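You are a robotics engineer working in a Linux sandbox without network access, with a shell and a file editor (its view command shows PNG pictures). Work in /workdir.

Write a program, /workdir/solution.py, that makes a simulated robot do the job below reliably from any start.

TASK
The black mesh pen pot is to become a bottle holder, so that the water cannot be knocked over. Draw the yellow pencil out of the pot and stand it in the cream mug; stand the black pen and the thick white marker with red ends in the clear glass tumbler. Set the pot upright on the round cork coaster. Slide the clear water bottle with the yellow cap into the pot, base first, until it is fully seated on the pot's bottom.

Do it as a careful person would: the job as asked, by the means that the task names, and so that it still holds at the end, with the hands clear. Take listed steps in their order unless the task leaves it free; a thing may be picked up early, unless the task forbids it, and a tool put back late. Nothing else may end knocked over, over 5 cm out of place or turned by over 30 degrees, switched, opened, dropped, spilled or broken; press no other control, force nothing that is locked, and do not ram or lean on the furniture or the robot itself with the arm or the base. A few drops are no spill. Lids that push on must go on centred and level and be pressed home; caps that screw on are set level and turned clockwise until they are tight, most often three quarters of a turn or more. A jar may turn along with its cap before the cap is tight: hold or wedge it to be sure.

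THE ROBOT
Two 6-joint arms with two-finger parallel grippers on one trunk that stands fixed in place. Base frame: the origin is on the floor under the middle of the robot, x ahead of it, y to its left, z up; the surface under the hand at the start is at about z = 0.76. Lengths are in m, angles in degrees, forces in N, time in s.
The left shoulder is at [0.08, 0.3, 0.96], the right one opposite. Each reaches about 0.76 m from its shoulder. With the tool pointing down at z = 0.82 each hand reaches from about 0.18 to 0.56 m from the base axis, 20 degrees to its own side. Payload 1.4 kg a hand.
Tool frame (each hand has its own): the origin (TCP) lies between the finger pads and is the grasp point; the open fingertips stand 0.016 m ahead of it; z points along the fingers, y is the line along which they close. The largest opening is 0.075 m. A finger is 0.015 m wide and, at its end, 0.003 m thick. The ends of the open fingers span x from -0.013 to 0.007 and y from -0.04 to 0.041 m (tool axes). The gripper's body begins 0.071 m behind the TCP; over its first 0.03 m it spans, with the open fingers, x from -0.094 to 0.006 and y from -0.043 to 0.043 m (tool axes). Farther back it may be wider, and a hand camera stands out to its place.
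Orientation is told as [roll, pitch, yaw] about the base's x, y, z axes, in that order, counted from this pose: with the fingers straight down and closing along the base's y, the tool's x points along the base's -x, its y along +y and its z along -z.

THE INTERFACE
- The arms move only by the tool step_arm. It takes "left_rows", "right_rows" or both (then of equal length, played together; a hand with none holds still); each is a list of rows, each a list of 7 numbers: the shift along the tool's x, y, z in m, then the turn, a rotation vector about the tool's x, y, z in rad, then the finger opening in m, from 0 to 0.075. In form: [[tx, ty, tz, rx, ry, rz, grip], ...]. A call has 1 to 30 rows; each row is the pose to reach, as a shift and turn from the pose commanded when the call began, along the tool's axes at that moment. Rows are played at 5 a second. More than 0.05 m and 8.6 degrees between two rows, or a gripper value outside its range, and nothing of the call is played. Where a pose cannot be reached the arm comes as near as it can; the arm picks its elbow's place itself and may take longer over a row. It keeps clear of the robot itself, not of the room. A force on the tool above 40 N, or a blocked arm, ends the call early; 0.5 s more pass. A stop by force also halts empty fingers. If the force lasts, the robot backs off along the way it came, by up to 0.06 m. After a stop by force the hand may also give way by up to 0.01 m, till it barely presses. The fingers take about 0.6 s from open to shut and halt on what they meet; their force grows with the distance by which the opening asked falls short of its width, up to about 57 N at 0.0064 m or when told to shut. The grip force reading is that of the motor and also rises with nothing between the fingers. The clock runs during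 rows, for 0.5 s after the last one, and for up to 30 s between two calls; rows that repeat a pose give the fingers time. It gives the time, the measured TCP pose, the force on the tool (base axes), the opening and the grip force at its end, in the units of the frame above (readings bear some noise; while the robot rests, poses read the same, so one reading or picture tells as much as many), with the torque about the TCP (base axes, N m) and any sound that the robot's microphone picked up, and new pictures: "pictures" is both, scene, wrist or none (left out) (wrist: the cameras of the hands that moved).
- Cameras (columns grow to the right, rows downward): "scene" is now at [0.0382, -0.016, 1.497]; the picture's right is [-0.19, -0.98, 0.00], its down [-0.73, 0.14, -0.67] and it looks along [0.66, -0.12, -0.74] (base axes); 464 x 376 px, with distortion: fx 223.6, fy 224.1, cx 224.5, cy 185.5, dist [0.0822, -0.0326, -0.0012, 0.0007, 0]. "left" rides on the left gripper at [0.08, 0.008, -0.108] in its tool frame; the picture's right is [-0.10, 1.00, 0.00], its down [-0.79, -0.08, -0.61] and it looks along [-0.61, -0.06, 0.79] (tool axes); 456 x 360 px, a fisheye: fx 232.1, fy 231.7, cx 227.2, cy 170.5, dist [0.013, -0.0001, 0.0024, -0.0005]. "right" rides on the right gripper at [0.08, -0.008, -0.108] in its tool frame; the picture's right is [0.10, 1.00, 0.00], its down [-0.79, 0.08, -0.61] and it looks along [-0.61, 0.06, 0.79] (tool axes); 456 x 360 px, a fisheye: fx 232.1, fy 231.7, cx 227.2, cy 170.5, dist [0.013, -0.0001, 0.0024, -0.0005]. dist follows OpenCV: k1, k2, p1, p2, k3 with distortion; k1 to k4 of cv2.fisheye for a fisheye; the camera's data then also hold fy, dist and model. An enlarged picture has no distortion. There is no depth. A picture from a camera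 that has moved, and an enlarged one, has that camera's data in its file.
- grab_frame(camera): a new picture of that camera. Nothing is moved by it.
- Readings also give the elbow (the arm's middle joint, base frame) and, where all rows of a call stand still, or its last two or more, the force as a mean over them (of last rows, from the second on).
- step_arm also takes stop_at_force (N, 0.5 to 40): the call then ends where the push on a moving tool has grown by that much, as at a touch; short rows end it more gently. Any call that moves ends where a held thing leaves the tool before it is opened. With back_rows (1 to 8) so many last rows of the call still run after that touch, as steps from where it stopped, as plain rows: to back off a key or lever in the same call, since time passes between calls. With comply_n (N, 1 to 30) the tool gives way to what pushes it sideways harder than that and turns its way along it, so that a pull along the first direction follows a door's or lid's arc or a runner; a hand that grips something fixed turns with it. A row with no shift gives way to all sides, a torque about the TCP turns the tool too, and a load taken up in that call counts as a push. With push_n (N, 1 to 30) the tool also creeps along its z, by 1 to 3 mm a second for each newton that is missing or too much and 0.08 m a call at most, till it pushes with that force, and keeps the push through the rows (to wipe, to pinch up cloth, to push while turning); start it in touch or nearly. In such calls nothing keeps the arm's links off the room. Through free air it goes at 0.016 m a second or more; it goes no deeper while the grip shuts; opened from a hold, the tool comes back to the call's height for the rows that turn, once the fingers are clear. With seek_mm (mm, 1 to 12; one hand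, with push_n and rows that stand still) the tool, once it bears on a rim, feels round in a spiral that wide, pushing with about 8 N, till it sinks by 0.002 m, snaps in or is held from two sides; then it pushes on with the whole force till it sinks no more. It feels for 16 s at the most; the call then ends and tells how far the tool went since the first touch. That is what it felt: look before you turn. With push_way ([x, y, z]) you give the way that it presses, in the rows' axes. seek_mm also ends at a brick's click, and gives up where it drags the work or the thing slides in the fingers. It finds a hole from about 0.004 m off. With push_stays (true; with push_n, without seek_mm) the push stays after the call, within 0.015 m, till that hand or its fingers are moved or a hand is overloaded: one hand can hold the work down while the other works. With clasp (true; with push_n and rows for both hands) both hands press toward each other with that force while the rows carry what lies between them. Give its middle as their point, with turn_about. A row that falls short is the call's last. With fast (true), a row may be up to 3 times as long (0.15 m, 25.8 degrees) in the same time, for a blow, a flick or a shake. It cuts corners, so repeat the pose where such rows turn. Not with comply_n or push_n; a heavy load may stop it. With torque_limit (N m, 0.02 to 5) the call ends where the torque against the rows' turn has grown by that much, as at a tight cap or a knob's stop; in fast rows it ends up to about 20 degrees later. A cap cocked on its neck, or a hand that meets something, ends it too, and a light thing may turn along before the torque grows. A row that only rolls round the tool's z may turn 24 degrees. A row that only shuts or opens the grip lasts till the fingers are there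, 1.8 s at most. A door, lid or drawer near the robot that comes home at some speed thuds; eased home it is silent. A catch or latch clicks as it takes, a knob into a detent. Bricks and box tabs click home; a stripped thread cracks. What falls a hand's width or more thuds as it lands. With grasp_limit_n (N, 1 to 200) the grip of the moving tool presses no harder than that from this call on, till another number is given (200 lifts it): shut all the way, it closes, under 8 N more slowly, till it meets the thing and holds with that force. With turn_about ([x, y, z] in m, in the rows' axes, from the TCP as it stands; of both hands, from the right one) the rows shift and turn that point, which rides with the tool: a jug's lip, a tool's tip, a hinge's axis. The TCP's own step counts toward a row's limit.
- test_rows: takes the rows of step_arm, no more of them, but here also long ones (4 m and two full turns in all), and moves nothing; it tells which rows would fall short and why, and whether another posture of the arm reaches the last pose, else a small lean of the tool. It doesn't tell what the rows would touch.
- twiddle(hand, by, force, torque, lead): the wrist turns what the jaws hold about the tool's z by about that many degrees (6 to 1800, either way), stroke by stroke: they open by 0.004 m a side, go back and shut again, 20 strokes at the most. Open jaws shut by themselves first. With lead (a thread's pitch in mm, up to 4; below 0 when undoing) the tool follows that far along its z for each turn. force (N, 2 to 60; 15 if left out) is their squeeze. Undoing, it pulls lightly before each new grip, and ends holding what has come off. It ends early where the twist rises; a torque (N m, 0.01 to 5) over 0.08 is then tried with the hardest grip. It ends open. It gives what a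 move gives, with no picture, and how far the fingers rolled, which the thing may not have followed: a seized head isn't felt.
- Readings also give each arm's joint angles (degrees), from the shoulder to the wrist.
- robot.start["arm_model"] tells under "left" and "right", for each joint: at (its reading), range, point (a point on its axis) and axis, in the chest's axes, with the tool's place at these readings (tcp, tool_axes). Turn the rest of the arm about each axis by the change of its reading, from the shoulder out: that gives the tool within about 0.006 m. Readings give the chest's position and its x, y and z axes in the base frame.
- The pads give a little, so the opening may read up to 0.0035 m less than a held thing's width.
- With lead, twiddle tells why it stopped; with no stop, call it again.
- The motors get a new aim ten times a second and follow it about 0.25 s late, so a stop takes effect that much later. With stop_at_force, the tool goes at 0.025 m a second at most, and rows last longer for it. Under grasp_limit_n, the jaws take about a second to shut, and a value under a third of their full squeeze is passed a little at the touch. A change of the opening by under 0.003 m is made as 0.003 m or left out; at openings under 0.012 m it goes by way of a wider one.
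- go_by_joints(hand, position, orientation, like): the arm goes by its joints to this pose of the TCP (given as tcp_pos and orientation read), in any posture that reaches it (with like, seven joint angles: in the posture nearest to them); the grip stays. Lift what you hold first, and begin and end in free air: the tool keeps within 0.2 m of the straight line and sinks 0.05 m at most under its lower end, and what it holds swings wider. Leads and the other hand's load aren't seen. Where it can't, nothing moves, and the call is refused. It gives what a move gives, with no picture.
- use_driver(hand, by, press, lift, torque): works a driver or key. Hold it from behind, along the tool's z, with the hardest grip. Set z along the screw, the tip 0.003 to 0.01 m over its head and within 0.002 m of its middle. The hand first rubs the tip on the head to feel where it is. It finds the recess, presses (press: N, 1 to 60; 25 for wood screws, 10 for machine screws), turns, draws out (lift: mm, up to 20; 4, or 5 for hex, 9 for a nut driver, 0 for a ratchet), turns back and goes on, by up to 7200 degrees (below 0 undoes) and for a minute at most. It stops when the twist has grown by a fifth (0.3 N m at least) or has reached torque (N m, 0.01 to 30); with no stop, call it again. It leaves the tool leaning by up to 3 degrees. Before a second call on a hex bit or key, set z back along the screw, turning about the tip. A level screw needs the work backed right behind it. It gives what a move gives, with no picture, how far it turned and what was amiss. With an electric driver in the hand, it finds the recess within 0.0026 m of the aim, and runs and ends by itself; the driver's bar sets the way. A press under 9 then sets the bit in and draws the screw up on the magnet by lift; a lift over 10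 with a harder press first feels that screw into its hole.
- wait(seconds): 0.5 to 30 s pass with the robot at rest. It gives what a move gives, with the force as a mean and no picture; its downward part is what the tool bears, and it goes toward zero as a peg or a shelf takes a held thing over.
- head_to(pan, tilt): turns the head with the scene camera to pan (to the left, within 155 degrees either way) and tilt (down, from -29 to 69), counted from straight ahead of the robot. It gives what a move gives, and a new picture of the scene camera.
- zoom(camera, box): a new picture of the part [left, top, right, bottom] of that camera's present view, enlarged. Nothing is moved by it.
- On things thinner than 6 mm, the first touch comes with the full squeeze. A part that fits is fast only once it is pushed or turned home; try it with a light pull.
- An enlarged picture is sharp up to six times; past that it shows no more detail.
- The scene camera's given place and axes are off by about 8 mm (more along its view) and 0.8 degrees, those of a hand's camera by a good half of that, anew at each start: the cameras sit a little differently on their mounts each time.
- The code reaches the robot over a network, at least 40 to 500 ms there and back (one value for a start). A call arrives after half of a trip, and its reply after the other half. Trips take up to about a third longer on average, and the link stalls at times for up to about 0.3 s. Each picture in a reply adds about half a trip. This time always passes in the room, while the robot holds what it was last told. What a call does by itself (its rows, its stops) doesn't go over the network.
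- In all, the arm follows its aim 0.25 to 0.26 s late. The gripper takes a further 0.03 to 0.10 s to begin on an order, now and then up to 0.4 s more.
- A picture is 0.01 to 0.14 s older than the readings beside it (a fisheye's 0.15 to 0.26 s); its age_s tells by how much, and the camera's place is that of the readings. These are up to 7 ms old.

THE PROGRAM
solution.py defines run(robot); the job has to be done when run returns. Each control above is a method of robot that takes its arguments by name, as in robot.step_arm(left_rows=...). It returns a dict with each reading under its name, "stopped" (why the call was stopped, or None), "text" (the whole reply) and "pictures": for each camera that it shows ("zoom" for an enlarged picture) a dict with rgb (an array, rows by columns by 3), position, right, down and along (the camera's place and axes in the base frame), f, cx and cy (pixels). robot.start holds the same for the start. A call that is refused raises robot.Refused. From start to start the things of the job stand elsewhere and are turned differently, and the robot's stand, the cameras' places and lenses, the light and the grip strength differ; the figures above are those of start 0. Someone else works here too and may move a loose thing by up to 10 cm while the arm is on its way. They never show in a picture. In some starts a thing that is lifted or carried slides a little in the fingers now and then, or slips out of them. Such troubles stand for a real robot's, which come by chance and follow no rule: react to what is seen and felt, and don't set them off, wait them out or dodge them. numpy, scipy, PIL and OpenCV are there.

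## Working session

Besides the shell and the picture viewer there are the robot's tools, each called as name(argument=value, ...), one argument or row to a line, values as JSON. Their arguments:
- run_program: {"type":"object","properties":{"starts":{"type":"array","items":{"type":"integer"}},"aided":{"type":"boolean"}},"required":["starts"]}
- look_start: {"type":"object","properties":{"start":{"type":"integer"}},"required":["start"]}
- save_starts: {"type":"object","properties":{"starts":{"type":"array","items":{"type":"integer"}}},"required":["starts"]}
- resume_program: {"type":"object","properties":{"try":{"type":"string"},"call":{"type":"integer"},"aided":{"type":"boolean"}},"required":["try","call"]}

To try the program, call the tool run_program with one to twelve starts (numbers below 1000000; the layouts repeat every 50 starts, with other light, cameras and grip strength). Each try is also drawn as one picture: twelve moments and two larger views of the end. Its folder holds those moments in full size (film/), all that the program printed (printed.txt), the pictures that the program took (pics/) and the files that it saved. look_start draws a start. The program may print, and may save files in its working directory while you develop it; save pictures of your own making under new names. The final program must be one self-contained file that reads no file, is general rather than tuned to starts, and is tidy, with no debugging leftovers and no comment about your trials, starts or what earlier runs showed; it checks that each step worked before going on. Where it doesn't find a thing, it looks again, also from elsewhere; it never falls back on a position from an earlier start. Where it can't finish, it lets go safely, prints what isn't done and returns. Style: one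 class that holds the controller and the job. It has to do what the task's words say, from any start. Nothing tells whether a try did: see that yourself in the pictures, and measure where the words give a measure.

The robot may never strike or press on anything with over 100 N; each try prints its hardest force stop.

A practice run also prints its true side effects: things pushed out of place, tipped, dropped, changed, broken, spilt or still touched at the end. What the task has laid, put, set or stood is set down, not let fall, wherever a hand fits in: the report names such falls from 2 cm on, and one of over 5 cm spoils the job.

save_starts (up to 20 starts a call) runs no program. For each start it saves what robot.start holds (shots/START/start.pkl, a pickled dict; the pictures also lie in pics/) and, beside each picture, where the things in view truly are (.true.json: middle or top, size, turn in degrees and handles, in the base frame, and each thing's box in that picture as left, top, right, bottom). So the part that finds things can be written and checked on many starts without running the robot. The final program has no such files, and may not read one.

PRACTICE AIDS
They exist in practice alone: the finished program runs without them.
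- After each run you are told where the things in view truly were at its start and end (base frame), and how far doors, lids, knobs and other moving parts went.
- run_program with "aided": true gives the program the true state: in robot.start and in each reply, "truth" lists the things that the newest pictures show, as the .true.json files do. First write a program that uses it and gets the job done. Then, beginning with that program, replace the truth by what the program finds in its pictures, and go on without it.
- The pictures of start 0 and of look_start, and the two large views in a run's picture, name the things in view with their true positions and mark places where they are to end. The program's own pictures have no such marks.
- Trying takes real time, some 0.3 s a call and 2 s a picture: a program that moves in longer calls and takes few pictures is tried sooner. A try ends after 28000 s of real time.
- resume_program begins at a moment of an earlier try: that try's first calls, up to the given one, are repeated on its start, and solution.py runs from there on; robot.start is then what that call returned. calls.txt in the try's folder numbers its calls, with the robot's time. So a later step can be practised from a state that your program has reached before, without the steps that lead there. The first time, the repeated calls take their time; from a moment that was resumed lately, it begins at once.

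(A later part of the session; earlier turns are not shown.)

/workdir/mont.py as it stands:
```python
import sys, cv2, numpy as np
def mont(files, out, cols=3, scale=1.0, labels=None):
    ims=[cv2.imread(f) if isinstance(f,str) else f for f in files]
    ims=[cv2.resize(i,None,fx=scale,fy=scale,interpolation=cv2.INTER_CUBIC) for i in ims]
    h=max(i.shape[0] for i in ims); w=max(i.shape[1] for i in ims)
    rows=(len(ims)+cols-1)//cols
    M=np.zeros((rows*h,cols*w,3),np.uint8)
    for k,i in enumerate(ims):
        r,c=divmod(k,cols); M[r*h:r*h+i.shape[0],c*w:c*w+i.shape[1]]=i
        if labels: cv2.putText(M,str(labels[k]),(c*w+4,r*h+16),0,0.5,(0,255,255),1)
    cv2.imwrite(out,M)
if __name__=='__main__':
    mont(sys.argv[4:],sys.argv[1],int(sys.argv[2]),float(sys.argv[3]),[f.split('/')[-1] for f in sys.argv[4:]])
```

View /workdir/view/a.png

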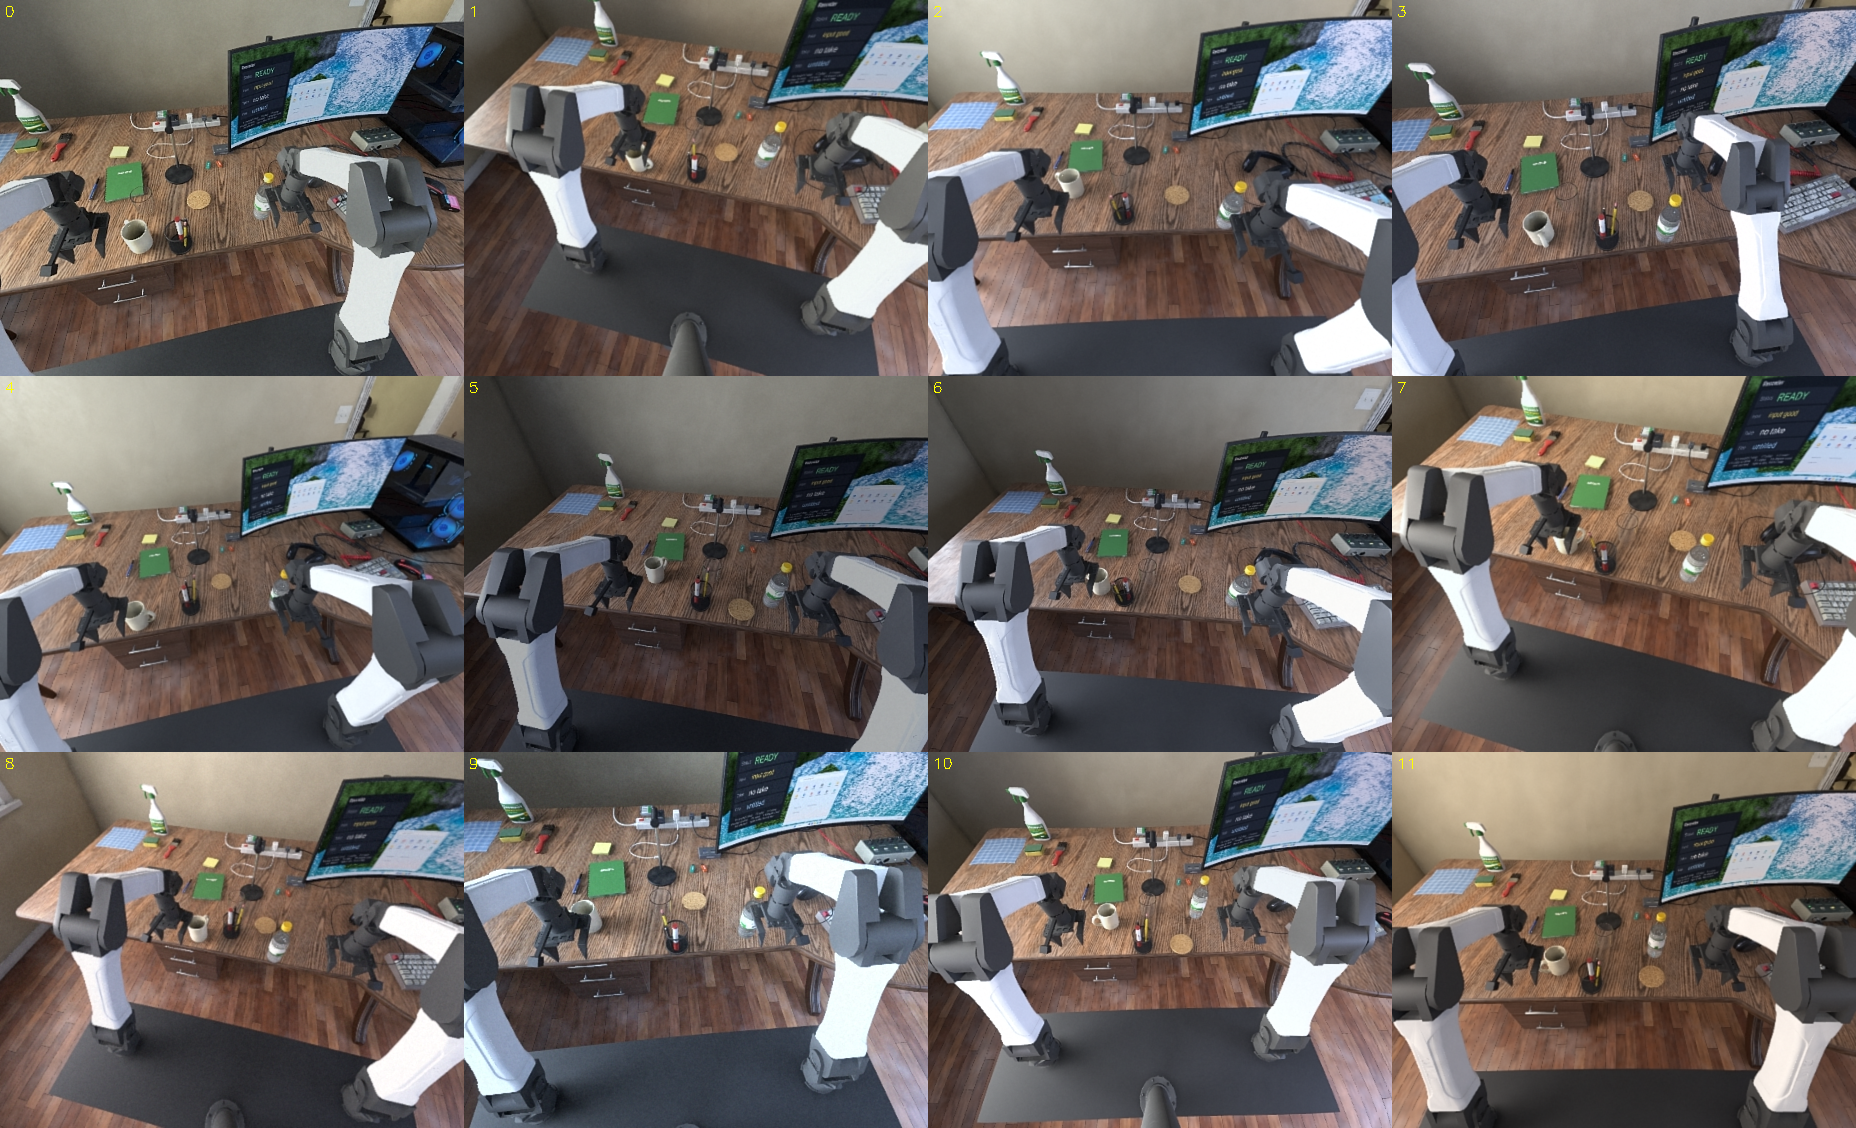

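View /workdir/view/b.png

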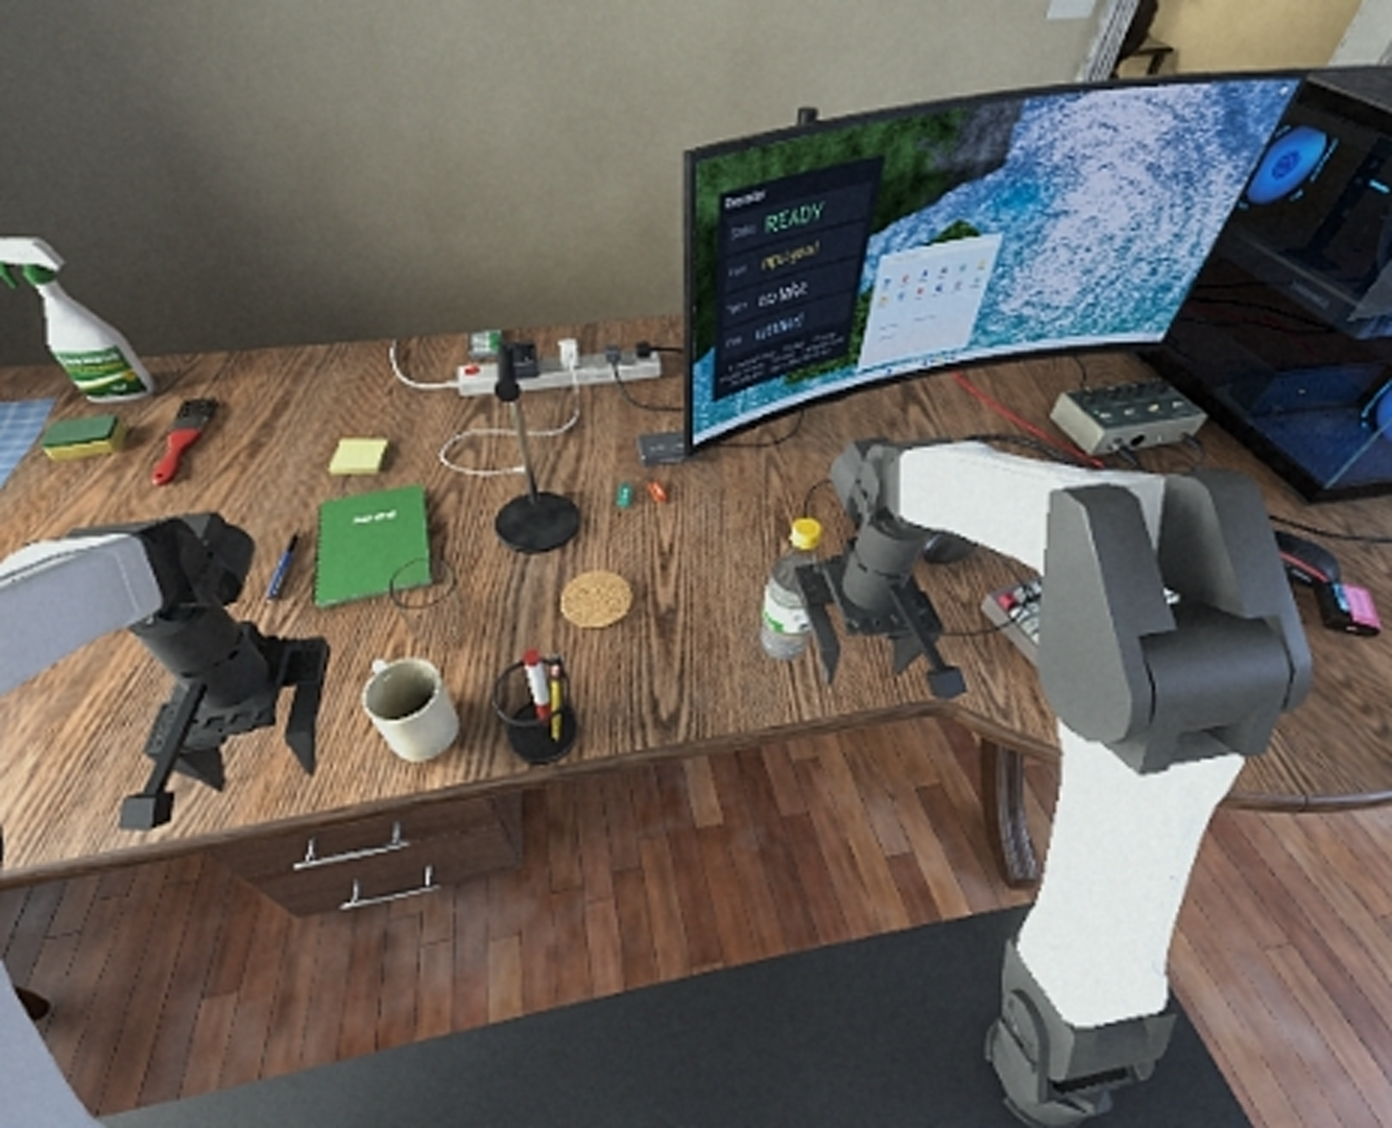

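```bash
cd /workdir; python3 -c "
from mont import *
mont([f'shots/{i}/pics/000_{c}.png' for i in [0,2,6] for c in ['left','right']],'view/a.png',2,1.6)
"
python3 - <<'E'
import json,glob,pickle
for i in range(40):
    T={}
    try:
        for c in ['scene','left','right']:
            for t in json.load(open(f'/workdir/shots/{i}/pics/000_{c}.true.json'))['things']: T[t['name']]=t
    except: continue
    p=T['pen pot']['centre']
    print(i,' | '.join(f"{n[:6]}:{1000*(T[n]['centre'][0]-p[0]):.0f},{1000*(T[n]['centre'][1]-p[1]):.0f} {T[n]['foot_top_z']} y{T[n]['yaw']} t{T[n]['tilt']}" if n in T else n+':-' for n in ['pencil','pen','marker pen']), set(T)-{'pencil','pen','marker pen','pen pot','mug','tumbler','coaster','water bottle','lid'}-{k for k in T if 'key' in k}, [T[n]['size'] for n in ['mug','tumbler','pen pot','water bottle']] if i%8==0 else '')
E
```

```text
0 pencil:-21,-24 [0.763, 0.935] y48.0 t96 | pen:8,-27 [0.763, 0.906] y103.0 t91 | marker:16,-6 [0.764, 0.899] y-86.0 t90 set() [[0.116, 0.078, 0.095], [0.08, 0.078, 0.092], [0.08, 0.08, 0.098], [0.064, 0.064, 0.213]]
1 pencil:26,18 [0.763, 0.935] y-145.0 t96 | pen:-1,28 [0.763, 0.906] y-90.0 t91 | marker:-14,9 [0.764, 0.899] y80.0 t90 set() 
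2 pencil:-26,18 [0.763, 0.935] y-34.0 t96 | pen:-26,-11 [0.763, 0.906] y21.0 t91 | marker:-3,-16 [0.764, 0.899] y-168.0 t90 set() 
3 pencil:19,-26 [0.763, 0.935] y127.0 t96 | pen:28,2 [0.763, 0.906] y-178.0 t91 | marker:9,14 [0.764, 0.899] y-7.0 t90 {'headphones', 'headphone lead', 'memory stick'} 
4 pencil:21,-24 [0.763, 0.935] y132.0 t96 | pen:28,5 [0.763, 0.906] y-173.0 t91 | marker:7,15 [0.764, 0.899] y-2.0 t90 set() 
5 pencil:28,-16 [0.763, 0.935] y151.0 t96 | pen:25,14 [0.763, 0.906] y-154.0 t91 | marker:2,17 [0.764, 0.899] y17.0 t90 set() 
6 pencil:-29,13 [0.763, 0.935] y-24.0 t96 | pen:-23,-16 [0.763, 0.906] y31.0 t91 | marker:-1,-17 [0.764, 0.899] y-158.0 t90 set() 
7 pencil:2,32 [0.763, 0.935] y-93.0 t96 | pen:-23,17 [0.763, 0.906] y-38.0 t91 | marker:-16,-5 [0.764, 0.899] y132.0 t90 set() 
8 pencil:12,-30 [0.763, 0.935] y112.0 t96 | pen:28,-5 [0.763, 0.906] y167.0 t91 | marker:12,12 [0.764, 0.899] y-22.0 t90 set() [[0.116, 0.078, 0.095], [0.08, 0.078, 0.092], [0.08, 0.08, 0.098], [0.064, 0.064, 0.213]]
9 pencil:14,29 [0.763, 0.935] y-116.0 t96 | pen:-15,24 [0.763, 0.906] y-61.0 t91 | marker:-17,1 [0.764, 0.899] y109.0 t90 set() 
10 pencil:28,-16 [0.763, 0.935] y150.0 t96 | pen:25,13 [0.763, 0.906] y-155.0 t91 | marker:2,17 [0.764, 0.899] y16.0 t90 set() 
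11 pencil:-14,-29 [0.763, 0.935] y65.0 t96 | pen:15,-24 [0.763, 0.906] y120.0 t91 | marker:17,-1 [0.764, 0.899] y-70.0 t90 set() 
12 pencil:-2,32 [0.763, 0.935] y-87.0 t96 | pen:-25,14 [0.763, 0.906] y-32.0 t91 | marker:-15,-7 [0.764, 0.899] y139.0 t90 set() 
13 pencil:18,26 [0.763, 0.935] y-125.0 t96 | pen:-11,26 [0.763, 0.906] y-70.0 t91 | marker:-16,4 [0.764, 0.899] y101.0 t90 set() 
14 pencil:20,-25 [0.763, 0.935] y129.0 t96 | pen:344,398 [0.76, 0.77] y-6.0 t0 | marker:8,15 [0.764, 0.899] y-6.0 t90 set() 
15 pencil:-23,-22 [0.763, 0.935] y45.0 t96 | pen:6,-28 [0.763, 0.906] y100.0 t91 | marker:15,-7 [0.764, 0.899] y-89.0 t90 set() 
16 pencil:13,-29 [0.763, 0.935] y114.0 t96 | pen:28,-4 [0.763, 0.906] y169.0 t91 | marker:12,12 [0.764, 0.899] y-20.0 t90 set() [[0.116, 0.078, 0.095], [0.08, 0.078, 0.092], [0.08, 0.08, 0.098], [0.064, 0.064, 0.213]]
17 pencil:19,-26 [0.763, 0.935] y127.0 t96 | pen:28,2 [0.763, 0.906] y-178.0 t91 | marker:9,14 [0.764, 0.899] y-7.0 t90 set() 
18 pencil:-10,-30 [0.763, 0.935] y72.0 t96 | pen:18,-22 [0.763, 0.906] y127.0 t91 | marker:17,1 [0.764, 0.899] y-62.0 t90 set() 
19 pencil:30,-11 [0.763, 0.935] y161.0 t96 | pen:22,18 [0.763, 0.906] y-144.0 t91 | marker:-1,17 [0.764, 0.899] y27.0 t90 set() 
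20 pencil:30,-10 [0.763, 0.935] y163.0 t96 | pen:22,18 [0.763, 0.906] y-142.0 t91 | marker:-1,17 [0.764, 0.899] y28.0 t90 set() 
21 pencil:-31,-6 [0.763, 0.935] y11.0 t96 | pen:-10,-26 [0.763, 0.906] y66.0 t91 | marker:9,-14 [0.764, 0.899] y-124.0 t90 set() 
22 pencil:-30,12 [0.763, 0.935] y-21.0 t96 | pen:-23,-17 [0.763, 0.906] y34.0 t91 | marker:0,-17 [0.764, 0.899] y-155.0 t90 set() 
23 pencil:15,-28 [0.763, 0.935] y119.0 t96 | pen:28,-2 [0.763, 0.906] y174.0 t91 | marker:11,13 [0.764, 0.899] y-15.0 t90 set() 
24 pencil:5,-32 [0.763, 0.935] y99.0 t96 | pen:26,-11 [0.763, 0.906] y154.0 t91 | marker:14,9 [0.764, 0.899] y-35.0 t90 set() [[0.116, 0.078, 0.095], [0.08, 0.078, 0.092], [0.08, 0.08, 0.098], [0.064, 0.064, 0.213]]
25 pencil:22,23 [0.763, 0.935] y-134.0 t96 | pen:-6,27 [0.763, 0.906] y-79.0 t91 | marker:-15,6 [0.764, 0.899] y91.0 t90 set() 
26 pencil:-30,10 [0.763, 0.935] y-18.0 t96 | pen:-22,-18 [0.763, 0.906] y37.0 t91 | marker:1,-17 [0.764, 0.899] y-152.0 t90 set() 
27 pencil:32,1 [0.763, 0.935] y-178.0 t96 | pen:335,311 [0.76, 0.77] y-6.0 t0 | marker:-7,15 [0.764, 0.899] y48.0 t90 set() 
29 pencil:-23,22 [0.763, 0.935] y-42.0 t96 | pen:-27,-7 [0.763, 0.906] y13.0 t91 | marker:-6,-16 [0.764, 0.899] y-177.0 t90 set() 
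30 pencil:6,-31 [0.763, 0.935] y101.0 t96 | pen:26,-10 [0.763, 0.906] y156.0 t91 | marker:14,9 [0.764, 0.899] y-33.0 t90 set() 
31 pencil:32,-4 [0.763, 0.935] y172.0 t96 | pen:18,22 [0.763, 0.906] y-133.0 t91 | marker:-4,16 [0.764, 0.899] y38.0 t90 set() 
32 pencil:-1,32 [0.763, 0.935] y-88.0 t96 | pen:-24,14 [0.763, 0.906] y-33.0 t91 | marker:-15,-7 [0.764, 0.899] y138.0 t90 set() [[0.116, 0.078, 0.095], [0.08, 0.078, 0.092], [0.08, 0.08, 0.098], [0.064, 0.064, 0.213]]
33 pencil:18,-26 [0.763, 0.935] y126.0 t96 | pen:28,2 [0.763, 0.906] y-179.0 t91 | marker:9,14 [0.764, 0.899] y-9.0 t90 set() 
34 pencil:20,25 [0.763, 0.935] y-128.0 t96 | pen:-9,27 [0.763, 0.906] y-73.0 t91 | marker:-16,5 [0.764, 0.899] y97.0 t90 set() 
35 pencil:-16,28 [0.763, 0.935] y-60.0 t96 | pen:-28,1 [0.763, 0.906] y-5.0 t91 | marker:-10,-13 [0.764, 0.899] y166.0 t90 set() 
36 pencil:-21,-24 [0.763, 0.935] y49.0 t96 | pen:8,-27 [0.763, 0.906] y104.0 t91 | marker:16,-6 [0.764, 0.899] y-86.0 t90 set() 
37 pencil:-9,31 [0.763, 0.935] y-73.0 t96 | pen:-27,7 [0.763, 0.906] y-18.0 t91 | marker:-13,-11 [0.764, 0.899] y153.0 t90 set() 
38 pencil:-27,-16 [0.763, 0.935] y31.0 t96 | pen:-1,-28 [0.763, 0.906] y86.0 t91 | marker:13,-10 [0.764, 0.899] y-103.0 t90 set() 
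39 pencil:-13,-29 [0.763, 0.935] y66.0 t96 | pen:15,-24 [0.763, 0.906] y121.0 t91 | marker:17,-1 [0.764, 0.899] y-69.0 t90 set() 
```

View /workdir/view/a.png

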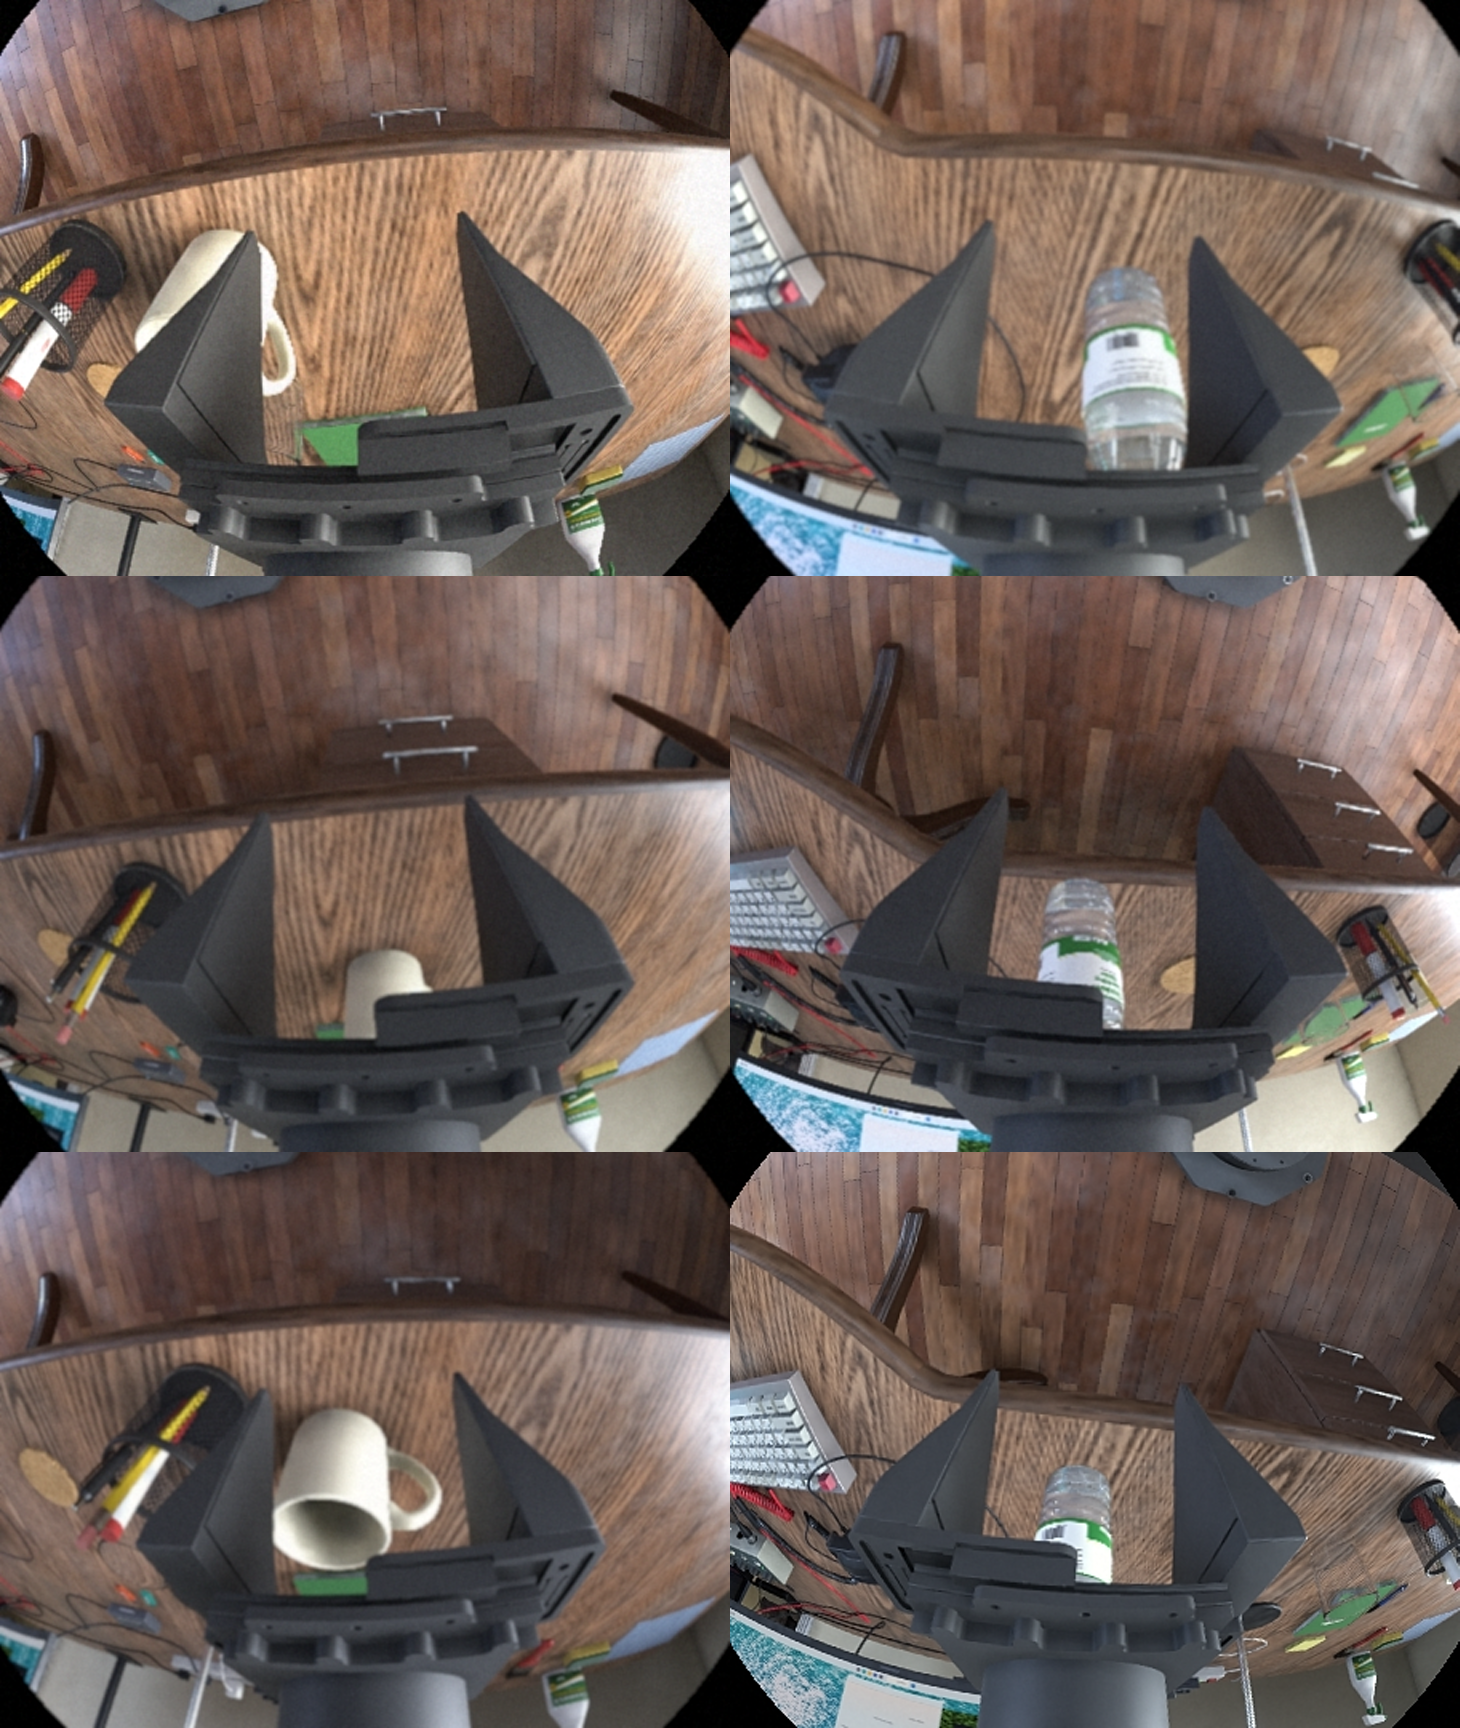

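```bash
cd /workdir; mkdir -p dev; cat > dev/kin.py <<'E'
import numpy as np
from scipy.spatial.transform import Rotation as Rot
R0=np.diag([-1.,1,-1])
def rot(v):
    v=np.asarray(v,float); a=np.linalg.norm(v)
    if a<1e-12: return np.eye(3)
    k=v/a; K=np.array([[0,-k[2],k[1]],[k[2],0,-k[0]],[-k[1],k[0],0]])
    return np.eye(3)+np.sin(a)*K+(1-np.cos(a))*K@K
def rotvec(R): return Rot.from_matrix(R).as_rotvec()
def rpy(o): return Rot.from_euler('xyz',o,degrees=True).as_matrix()@R0
def aim(az,dip,roll=0):
    """tool z at azimuth az, dip below horizontal (deg)"""
    return rot([0,0,np.radians(az)])@rot([0,np.radians(dip-90),0])@R0@rot([0,0,np.radians(roll)])
class Chain:
    def __init__(s,m,chest=(0,0,0.96)):
        k=[0,1,3,4,5,6]
        s.q0=np.radians(np.array(m['at'])[k]); s.lim=np.radians(np.array(m['range'])[k])
        s.pt=np.array(m['point'])[k]+chest; s.ax=np.array(m['axis'])[k]; s.ax/=np.linalg.norm(s.ax,axis=1)[:,None]
        s.tcp=np.array(m['tcp'])+chest; s.R=Rot.from_matrix(np.array(m['tool_axes']).T).as_matrix()
    def fk(s,q,full=False):
        R=np.eye(3); t=np.zeros(3); P=[];A=[]
        for i in range(6):
            P.append(R@s.pt[i]+t); A.append(R@s.ax[i])
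            Ri=rot(s.ax[i]*(q[i]-s.q0[i])); t=t+R@(s.pt[i]-Ri@s.pt[i]); R=R@Ri
        p=R@s.tcp+t
        return (p,R@s.R,np.array(P),np.array(A)) if full else (p,R@s.R)
    def ik(s,p,R,q=None,n=60):
        q=s.q0.copy() if q is None else q.copy()
        for _ in range(n):
            pp,RR,P,A=s.fk(q,True)
            e=np.r_[p-pp,0.2*rotvec(R@RR.T)]
            if np.linalg.norm(e)<1e-4: break
            J=np.r_[np.cross(A,pp-P).T,0.2*A.T]
            dq=np.linalg.solve(J.T@J+1e-4*np.eye(6),J.T@e)
            dq*=min(1,0.4/np.abs(dq).max())
            q=np.clip(q+dq,s.lim[:,0],s.lim[:,1])
        return q,np.linalg.norm(e)
E
cat > dev/reach.py <<'E'
import pickle,sys; sys.path.insert(0,'dev')
from kin import *
s=pickle.load(open('shots/0/start.pkl','rb'))
C=Chain(s['arm_model']['right'])
for z in [0.85,0.89,0.93,0.97,1.02,1.09]:
    print('z',z)
    for dip in [-10,0,10,20,30,40,50,60,75,90]:
        ok=[]
        for r in np.arange(0.2,0.8,0.01):
            q,e=C.ik(np.array([0.06+r,-0.3,z]),aim(0,dip))
            if e<1e-3: ok.append(r)
        print('  dip',dip,(round(min(ok),2),round(max(ok),2),len(ok)) if ok else None, end=';')
    print()
E
python3 dev/reach.py
```

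```text
z 0.85
  dip -10 (np.float64(0.61), np.float64(0.77), 17);  dip 0 (np.float64(0.53), np.float64(0.77), 25);  dip 10 (np.float64(0.41), np.float64(0.76), 36);  dip 20 (np.float64(0.32), np.float64(0.74), 43);  dip 30 (np.float64(0.28), np.float64(0.72), 45);  dip 40 (np.float64(0.21), np.float64(0.68), 48);  dip 50 (np.float64(0.2), np.float64(0.64), 45);  dip 60 (np.float64(0.2), np.float64(0.6), 41);  dip 75 (np.float64(0.2), np.float64(0.53), 34);  dip 90 (np.float64(0.2), np.float64(0.47), 28);
z 0.89
  dip -10 (np.float64(0.59), np.float64(0.77), 19);  dip 0 (np.float64(0.48), np.float64(0.77), 30);  dip 10 (np.float64(0.34), np.float64(0.76), 43);  dip 20 (np.float64(0.3), np.float64(0.74), 45);  dip 30 (np.float64(0.2), np.float64(0.71), 52);  dip 40 (np.float64(0.2), np.float64(0.67), 48);  dip 50 (np.float64(0.2), np.float64(0.63), 44);  dip 60 (np.float64(0.2), np.float64(0.59), 40);  dip 75 (np.float64(0.2), np.float64(0.52), 33);  dip 90 (np.float64(0.2), np.float64(0.45), 26);
z 0.93
  dip -10 (np.float64(0.55), np.float64(0.78), 24);  dip 0 (np.float64(0.39), np.float64(0.77), 39);  dip 10 (np.float64(0.32), np.float64(0.76), 45);  dip 20 (np.float64(0.21), np.float64(0.73), 53);  dip 30 (np.float64(0.2), np.float64(0.7), 51);  dip 40 (np.float64(0.2), np.float64(0.66), 47);  dip 50 (np.float64(0.2), np.float64(0.62), 43);  dip 60 (np.float64(0.2), np.float64(0.57), 38);  dip 75 (np.float64(0.2), np.float64(0.51), 32);  dip 90 (np.float64(0.2), np.float64(0.43), 24);
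z 0.97
  dip -10 (np.float64(0.49), np.float64(0.78), 30);  dip 0 (np.float64(0.33), np.float64(0.77), 45);  dip 10 (np.float64(0.23), np.float64(0.75), 53);  dip 20 (np.float64(0.2), np.float64(0.73), 54);  dip 30 (np.float64(0.2), np.float64(0.69), 50);  dip 40 (np.float64(0.2), np.float64(0.65), 46);  dip 50 (np.float64(0.2), np.float64(0.6), 41);  dip 60 (np.float64(0.2), np.float64(0.56), 37);  dip 75 (np.float64(0.2), np.float64(0.48), 29);  dip 90 (np.float64(0.2), np.float64(0.39), 20);
z 1.02
  dip -10 (np.float64(0.33), np.float64(0.77), 45);  dip 0 (np.float64(0.23), np.float64(0.76), 54);  dip 10 (np.float64(0.2), np.float64(0.74), 55);  dip 20 (np.float64(0.2), np.float64(0.71), 52);  dip 30 (np.float64(0.2), np.float64(0.67), 48);  dip 40 (np.float64(0.2), np.float64(0.63), 44);  dip 50 (np.float64(0.2), np.float64(0.58), 39);  dip 60 (np.float64(0.2), np.float64(0.53), 34);  dip 75 (np.float64(0.2), np.float64(0.44), 25);  dip 90 (np.float64(0.2), np.float64(0.31), 12);
z 1.09
  dip -10 (np.float64(0.23), np.float64(0.76), 54);  dip 0 (np.float64(0.2), np.float64(0.74), 55);  dip 10 (np.float64(0.2), np.float64(0.71), 52);  dip 20 (np.float64(0.2), np.float64(0.68), 49);  dip 30 (np.float64(0.2), np.float64(0.63), 44);  dip 40 (np.float64(0.2), np.float64(0.58), 39);  dip 50 (np.float64(0.2), np.float64(0.52), 33);  dip 60 (np.float64(0.2), np.float64(0.47), 28);  dip 75 (np.float64(0.22), np.float64(0.31), 10);  dip 90 None;
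```

```bash
cd /workdir; cat > dev/ex1.py <<'E'
import pickle, time
class Ex:
    def __init__(s,robot):
        s.r=robot; s.last=robot.start; s.log=[('start',robot.start)]
        s.ch={h:Chain(robot.start['arm_model'][h]) for h in ('left','right')}
        s.cmd={h:s.pose(h) for h in s.ch}; s.grip={h:0.075 for h in s.ch}
    def pose(s,h): return np.array(s.last[h+'_tcp_pos']),rpy(s.last[h+'_orientation'])
    def rec(s,tag,rep):
        s.log.append((tag,rep))
        if 'left_tcp_pos' in rep: s.last=rep
        return rep
    def move(s,h,p,R,step=0.03,ang=7,tag='move',**kw):
        p0,R0_=s.cmd[h]; p=np.array(p,float)
        d=R0_.T@(p-p0); w=rotvec(R0_.T@R)
        n=int(max(1,np.ceil(np.linalg.norm(d)/step),np.ceil(np.degrees(np.linalg.norm(w))/ang)))
        rows=[[*(d*k/n),*(w*k/n),s.grip[h]] for k in range(1,n+1)]
        rows=[[float(x) for x in r] for r in rows+[rows[-1]]]
        t=time.time()
        rep=s.rec(tag,s.r.step_arm(**{h+'_rows':rows},**kw)); s.cmd[h]=(p,R)
        pm,Rm=s.pose(h)
        print(tag,h,'t',rep['t'],'real %.1f'%(time.time()-t),'err mm',np.round(1000*(pm-p),1),'deg',np.round(np.degrees(rotvec(Rm@R.T)),1),rep['stopped'],rep[h+'_wrist_force'])
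        return rep
    def save(s): pickle.dump(s.log,open('log.pkl','wb'))
def run(robot):
    e=Ex(robot)
    for h,sg in (('left',1),('right',-1)):
        e.move(h,[0.36,0.3*sg,1.02],aim(0,80))
        e.move(h,[0.30,0.45*sg,1.08],aim(20*sg,60))
    rep=e.rec('head',robot.head_to(pan=0,tilt=55)); print(rep['text'])
    t=time.time()
    for box in ([132,100,332,262],[150,120,228,183],[190,140,267,203],[180,100,296,194]):
        rep=e.rec('zoom',robot.zoom(camera='scene',box=box)); print(time.time()-t)
    print(rep['text'],{k:(v if k!='rgb' else v.shape) for k,v in rep['pictures']['zoom'].items()})
    for p,az,dip in (([0.36,0.25,1.08],-20,60),([0.42,0.12,1.05],-30,60),([0.40,0.10,1.0],-30,45),([0.40,0.10,0.98],-30,30),([0.55,0.2,1.05],-10,45),([0.40,0.15,1.05],-20,80)):
        rep=e.move('left',p,aim(az,dip),tag='look',pictures='wrist')
    print(rep['text'])
    rep=e.rec('zoom',robot.zoom(camera='left',box=[114,40,342,220]))
    print(rep['text'],{k:(v if k!='rgb' else v.shape) for k,v in rep['pictures']['zoom'].items()})
    e.grip['left']=0.0
    rep=e.move('left',[0.40,0.15,1.05],aim(-20,30),tag='look',pictures='both')
    print(rep['text'])
    rep=e.rec('zoom',robot.zoom(camera='scene',box=[60,80,260,242]))
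    e.save()
E
cat dev/kin.py dev/ex1.py > solution.py
```

```text
(no output)
```

run_program(
  starts=[0],
  aided=true,
)

```text
start 0: the program ran to its end; ended at 34 s after 18 calls; force stops 0; side effects: none; picture: runs/003_start0/film.png
truly, at the start (base frame, m): pencil middle [0.432, 0.029, 0.849], turned 48.0 degrees; mug middle [0.497, 0.199, 0.807], turned 33.0 degrees; marker pen middle [0.469, 0.047, 0.831], turned -86.0 degrees; tumbler middle [0.637, 0.178, 0.806], turned -93.0 degrees; pen middle [0.461, 0.026, 0.835], turned 103.0 degrees; pen pot middle [0.453, 0.053, 0.809], turned 168.0 degrees; coaster middle [0.642, -0.032, 0.763], turned 167.0 degrees; water bottle middle [0.524, -0.266, 0.866], turned 167.0 degrees; lid middle [0.524, -0.266, 0.97], turned 167.0 degrees; backtick key middle [0.49, -0.571, 0.792], slid to -0.0 (shut 0.0, open 0.004); escape key middle [0.514, -0.566, 0.795], slid to -0.0 (shut 0.0, open 0.004); tab key middle [0.473, -0.58, 0.79], slid to -0.0 (shut 0.0, open 0.004); control key middle [0.417, -0.589, 0.785], slid to -0.0 (shut 0.0, open 0.004); caps lock key middle [0.455, -0.586, 0.788], slid to -0.0 (shut 0.0, open 0.004); shift key middle [0.437, -0.595, 0.787], slid to -0.0 (shut 0.0, open 0.004); one key middle [0.494, -0.59, 0.792], slid to -0.0 (shut 0.0, open 0.004)
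truly, at the end (base frame, m): pencil middle [0.432, 0.029, 0.849], turned 48.0 degrees; mug middle [0.497, 0.199, 0.807], turned 33.0 degrees; marker pen middle [0.469, 0.047, 0.831], turned -86.0 degrees; tumbler middle [0.637, 0.178, 0.806], turned -93.0 degrees; pen middle [0.461, 0.026, 0.835], turned 103.0 degrees; pen pot middle [0.453, 0.053, 0.809], turned 168.0 degrees; coaster middle [0.642, -0.032, 0.763], turned 167.0 degrees; water bottle middle [0.524, -0.266, 0.866], turned 167.0 degrees; lid middle [0.524, -0.266, 0.97], turned 167.0 degrees; microphone middle [0.274, -0.753, 1.199], turned to -0.0 degrees (shut -90.0, open 90.0); control key middle [0.417, -0.589, 0.785], slid to -0.0 (shut 0.0, open 0.004); shift key middle [0.437, -0.595, 0.787], slid to -0.0 (shut 0.0, open 0.004); caps lock key middle [0.455, -0.586, 0.788], slid to -0.0 (shut 0.0, open 0.004); meta key middle [0.422, -0.612, 0.785], slid to -0.0 (shut 0.0, open 0.004); tab key middle [0.473, -0.58, 0.79], slid to -0.0 (shut 0.0, open 0.004); backtick key middle [0.49, -0.571, 0.792], slid to -0.0 (shut 0.0, open 0.004)
truly, parts that move: backtick key slides from 0 (shut) to 4 (open) mm: -0 at the start, -0 to -0 on the way, -0 at the end; escape key slides from 0 (shut) to 4 (open) mm: -0 at the start, -0 to -0 on the way, -0 at the end; tab key slides from 0 (shut) to 4 (open) mm: -0 at the start, -0 to -0 on the way, -0 at the end; control key slides from 0 (shut) to 4 (open) mm: -0 at the start, -0 to -0 on the way, -0 at the end; caps lock key slides from 0 (shut) to 4 (open) mm: -0 at the start, -0 to -0 on the way, -0 at the end; shift key slides from 0 (shut) to 4 (open) mm: -0 at the start, -0 to -0 on the way, -0 at the end; one key slides from 0 (shut) to 4 (open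) mm: -0 at the start, -0 to -0 on the way, -0 at the end; meta key slides from 0 (shut) to 4 (open) mm: -0 at the start, -0 to -0 on the way, -0 at the end
look left t 21.1 real 3.4 err mm [ 0.5  0.2 -1.7] deg [0.3 0.3 0.1] None [4.7, -3.2, 2.4]
look left t 23.1 real 3.5 err mm [ 0.6 -0.2 -1.3] deg [0.2 0.6 0. ] None [3.0, -1.9, 1.0]
look left t 26.0 real 5.3 err mm [-1.9 -1.4  2.7] deg [ 0.1 -0.4 -0.4] None [-5.2, 0.8, -3.2]
look left t 28.5 real 3.9 err mm [3.9 2.9 1.3] deg [-0.4 -1.9  0.3] None [-0.9, 0.0, 1.3]
t: 28.5
left_tcp_pos: [0.4039, 0.1529, 1.0513]
left_orientation: [0.3, -11.9, -19.8]
left_wrist_force: [-0.9, 0.0, 1.3]
left_ft_torque: [0.01, -0.05, -0.06]
left_finger_gap: 0.0751
left_grip_force: 0.2
left_joint angles: [23.2, 25.9, 0.0, 55.1, 87.2, 91.0, 3.3]
left_elbow: [0.1838, 0.2471, 1.1982]
left hand out of reach, approached as far as the arm can: row 6 (row 6: joint 4 at its end (1 is at the shoulder); short by 0.003 m and 1.0 degrees)
right_tcp_pos: [0.299, -0.4497, 1.0771]
right_orientation: [-0.1, -29.1, -20.2]
right_wrist_force: [0.9, 1.4, -2.1]
right_ft_torque: [-0.01, 0.05, -0.02]
right_finger_gap: 0.0751
right_grip_force: 0.2
right_joint angles: [-34.1, -11.1, 0.0, 94.0, 68.6, 83.4, -12.2]
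right_elbow: [0.035, -0.2831, 1.219]
left joints allow a turn about the tool's z of: [120.0, -120.0]
chest position: [0.0002, 0.0001, 0.9601]
chest axes: [[1.0, 0.0, 0.0], [0.0, 1.0, 0.0], [0.0, 0.0, 1.0]]
head pan, tilt: [0.0, 55.0]
1.63 times; it has an f, cx and cy of its own {'position': array([0.3122, 0.1933, 1.1405]), 'right': array([0.4259, 0.9044, 0.0257]), 'down': array([ 0.5782, -0.2939,  0.7611]), 'along': array([ 0.6959, -0.3092, -0.6481]), 'f': 378.6, 'cx': 225.8, 'cy': 314.0, 'age_s': 0.215, 'rgb': (456, 456, 3)}
look left t 32.3 real 4.7 err mm [ 2.6  1.3 -1. ] deg [-0.7 -0.3  0.5] None [2.1, -0.2, 2.7]
t: 32.3
left_tcp_pos: [0.4026, 0.1513, 1.049]
left_orientation: [-1.2, -60.5, -18.5]
left_wrist_force: [2.1, -0.2, 2.7]
left_ft_torque: [-0.01, 0.09, 0.0]
left_finger_gap: 0.0
left_grip_force: 43.3
left_joint angles: [25.2, -19.0, 0.0, 123.6, 15.0, 94.6, 3.3]
left_elbow: [0.0001, 0.328, 1.2101]
right_tcp_pos: [0.299, -0.4498, 1.0773]
right_orientation: [-0.1, -29.2, -20.2]
right_wrist_force: [0.1, 0.9, -1.2]
right_ft_torque: [-0.04, 0.05, -0.03]
right_finger_gap: 0.0751
right_grip_force: 0.0
right_joint angles: [-34.1, -11.1, 0.0, 94.0, 68.6, 83.4, -12.2]
right_elbow: [0.035, -0.2831, 1.219]
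left joints allow a turn about the tool's z of: [120.0, -120.0]
chest position: [0.0002, 0.0001, 0.9601]
chest axes: [[1.0, 0.0, 0.0], [0.0, 1.0, 0.0], [0.0, 0.0, 1.0]]
head pan, tilt: [0.0, 55.0]
```

```bash
cd /workdir; ls runs/003_start0 runs/003_start0/pics; head -50 runs/003_start0/printed.txt; cat runs/003_start0/calls.txt | cut -c1-200
```

```text
runs/003_start0:
calls.txt
film
film.png
log.pkl
pics
printed.txt
solution.py

runs/003_start0/pics:
000_left.json
000_left.png
000_right.json
000_right.png
000_scene.json
000_scene.png
006_scene.json
006_scene.png
007_zoom.json
007_zoom.png
008_zoom.json
008_zoom.png
009_zoom.json
009_zoom.png
010_zoom.json
010_zoom.png
011_left.json
011_left.png
013_left.json
013_left.png
014_left.json
014_left.png
015_left.json
015_left.png
017_left.json
017_left.png
018_left.json
018_left.png
020_zoom.json
020_zoom.png
021_left.json
021_left.png
021_scene.json
021_scene.png
022_zoom.json
022_zoom.png
move left t 2.0 real 2.2 err mm [ 0.3 -0.6 -4.7] deg [ 0.   0.8 -0.2] None [-0.2, 0.1, -2.2]
move left t 4.4 real 2.8 err mm [-0.9 -0.9 -1.4] deg [-0.2  0.6  0.1] None [2.2, 0.9, 4.0]
move right t 6.6 real 2.2 err mm [ 1.3  0.3 -3.7] deg [-0.2  0.4 -0.1] None [-0.6, -0.7, -2.0]
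move right t 9.0 real 3.1 err mm [-1.3  0.9 -4.1] deg [ 0.3  1.1 -0.2] None [1.7, 1.4, -2.6]
t: 10.7
left_tcp_pos: [0.299, 0.4491, 1.0785]
left_orientation: [0.0, -29.4, 20.1]
left_wrist_force: [2.3, 0.7, 1.2]
left_ft_torque: [-0.01, 0.05, 0.07]
left_finger_gap: 0.0751
left_grip_force: 0.1
left_joint angles: [-34.1, -11.2, 0.0, 93.9, 68.7, 83.2, -12.2]
left_elbow: [0.034, 0.2819, 1.219]
right_tcp_pos: [0.2987, -0.4491, 1.076]
right_orientation: [-0.1, -28.9, -20.2]
right_wrist_force: [0.6, 1.2, -1.5]
right_ft_torque: [-0.05, 0.0, -0.05]
right_finger_gap: 0.0751
right_grip_force: 0.1
right_joint angles: [-34.0, -11.0, 0.0, 94.2, 68.6, 83.4, -12.2]
right_elbow: [0.035, -0.2831, 1.219]
chest position: [0.0002, 0.0001, 0.9601]
chest axes: [[1.0, 0.0, 0.0], [0.0, 1.0, 0.0], [0.0, 0.0, 1.0]]
head pan, tilt: [0.0, 55.0]
1.7058067321777344
2.8453879356384277
4.0584962368011475
5.5808234214782715
4.03 times; it has an f, cx and cy of its own {'position': array([0.0321, 0.    , 1.487 ]), 'right': array([-2.e-04, -1.e+00,  0.e+00]), 'down': array([-8.192e-01,  2.000e-04, -5.735e-01]), 'along': array([ 5.735e-01, -1.000e-04, -8.192e-01]), 'f': 900.8, 'cx': 178.5, 'cy': 342.5, 'age_s': 0.104, 'rgb': (380, 464, 3)}
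look left t 16.5 real 4.5 err mm [-2.9 -0.1 -1.8] deg [-0.3  0.5  0.2] None [-4.4, 0.5, -4.0]
look left t 19.0 real 4.0 err mm [-3.5  1.8  0.3] deg [-0.2  0.2  0.1] None [-2.7, 2.6, -1.5]
look left t 21.1 real 3.4 err mm [ 0.5  0.2 -1.7] deg [0.3 0.3 0.1] None [4.7, -3.2, 2.4]
look left t 23.1 real 3.5 err mm [ 0.6 -0.2 -1.3] deg [0.2 0.6 0. ] None [3.0, -1.9, 1.0]
look left t 26.0 real 5.3 err mm [-1.9 -1.4  2.7] deg [ 0.1 -0.4 -0.4] None [-5.2, 0.8, -3.2]
look left t 28.5 real 3.9 err mm [3.9 2.9 1.3] deg [-0.4 -1.9  0.3] None [-0.9, 0.0, 1.3]
t: 28.5
left_tcp_pos: [0.4039, 0.1529, 1.0513]
left_orientation: [0.3, -11.9, -19.8]
left_wrist_force: [-0.9, 0.0, 1.3]
left_ft_torque: [0.01, -0.05, -0.06]
left_finger_gap: 0.0751
left_grip_force: 0.2
left_joint angles: [23.2, 25.9, 0.0, 55.1, 87.2, 91.0, 3.3]
left_elbow: [0.1838, 0.2471, 1.1982]
left hand out of reach, approached as far as the arm can: row 6 (row 6: joint 4 at its end (1 is at the shoulder); short by 0.003 m and 1.0 degrees)
right_tcp_pos: [0.299, -0.4497, 1.0771]
right_orientation: [-0.1, -29.1, -20.2]
right_wrist_force: [0.9, 1.4, -2.1]
right_ft_torque: [-0.01, 0.05, -0.02]
right_finger_gap: 0.0751
1 2.0 s step_arm
2 4.4 s step_arm
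3 6.6 s step_arm
4 9.0 s step_arm
5 10.7 s head_to
6 11.4 s zoom
7 12.2 s zoom
8 12.9 s zoom
9 13.7 s zoom
10 16.5 s step_arm
11 19.0 s step_arm
12 21.1 s step_arm
13 23.1 s step_arm
14 26.0 s step_arm
15 28.5 s step_arm
16 29.2 s zoom
17 32.3 s step_arm
18 33.3 s zoom
```

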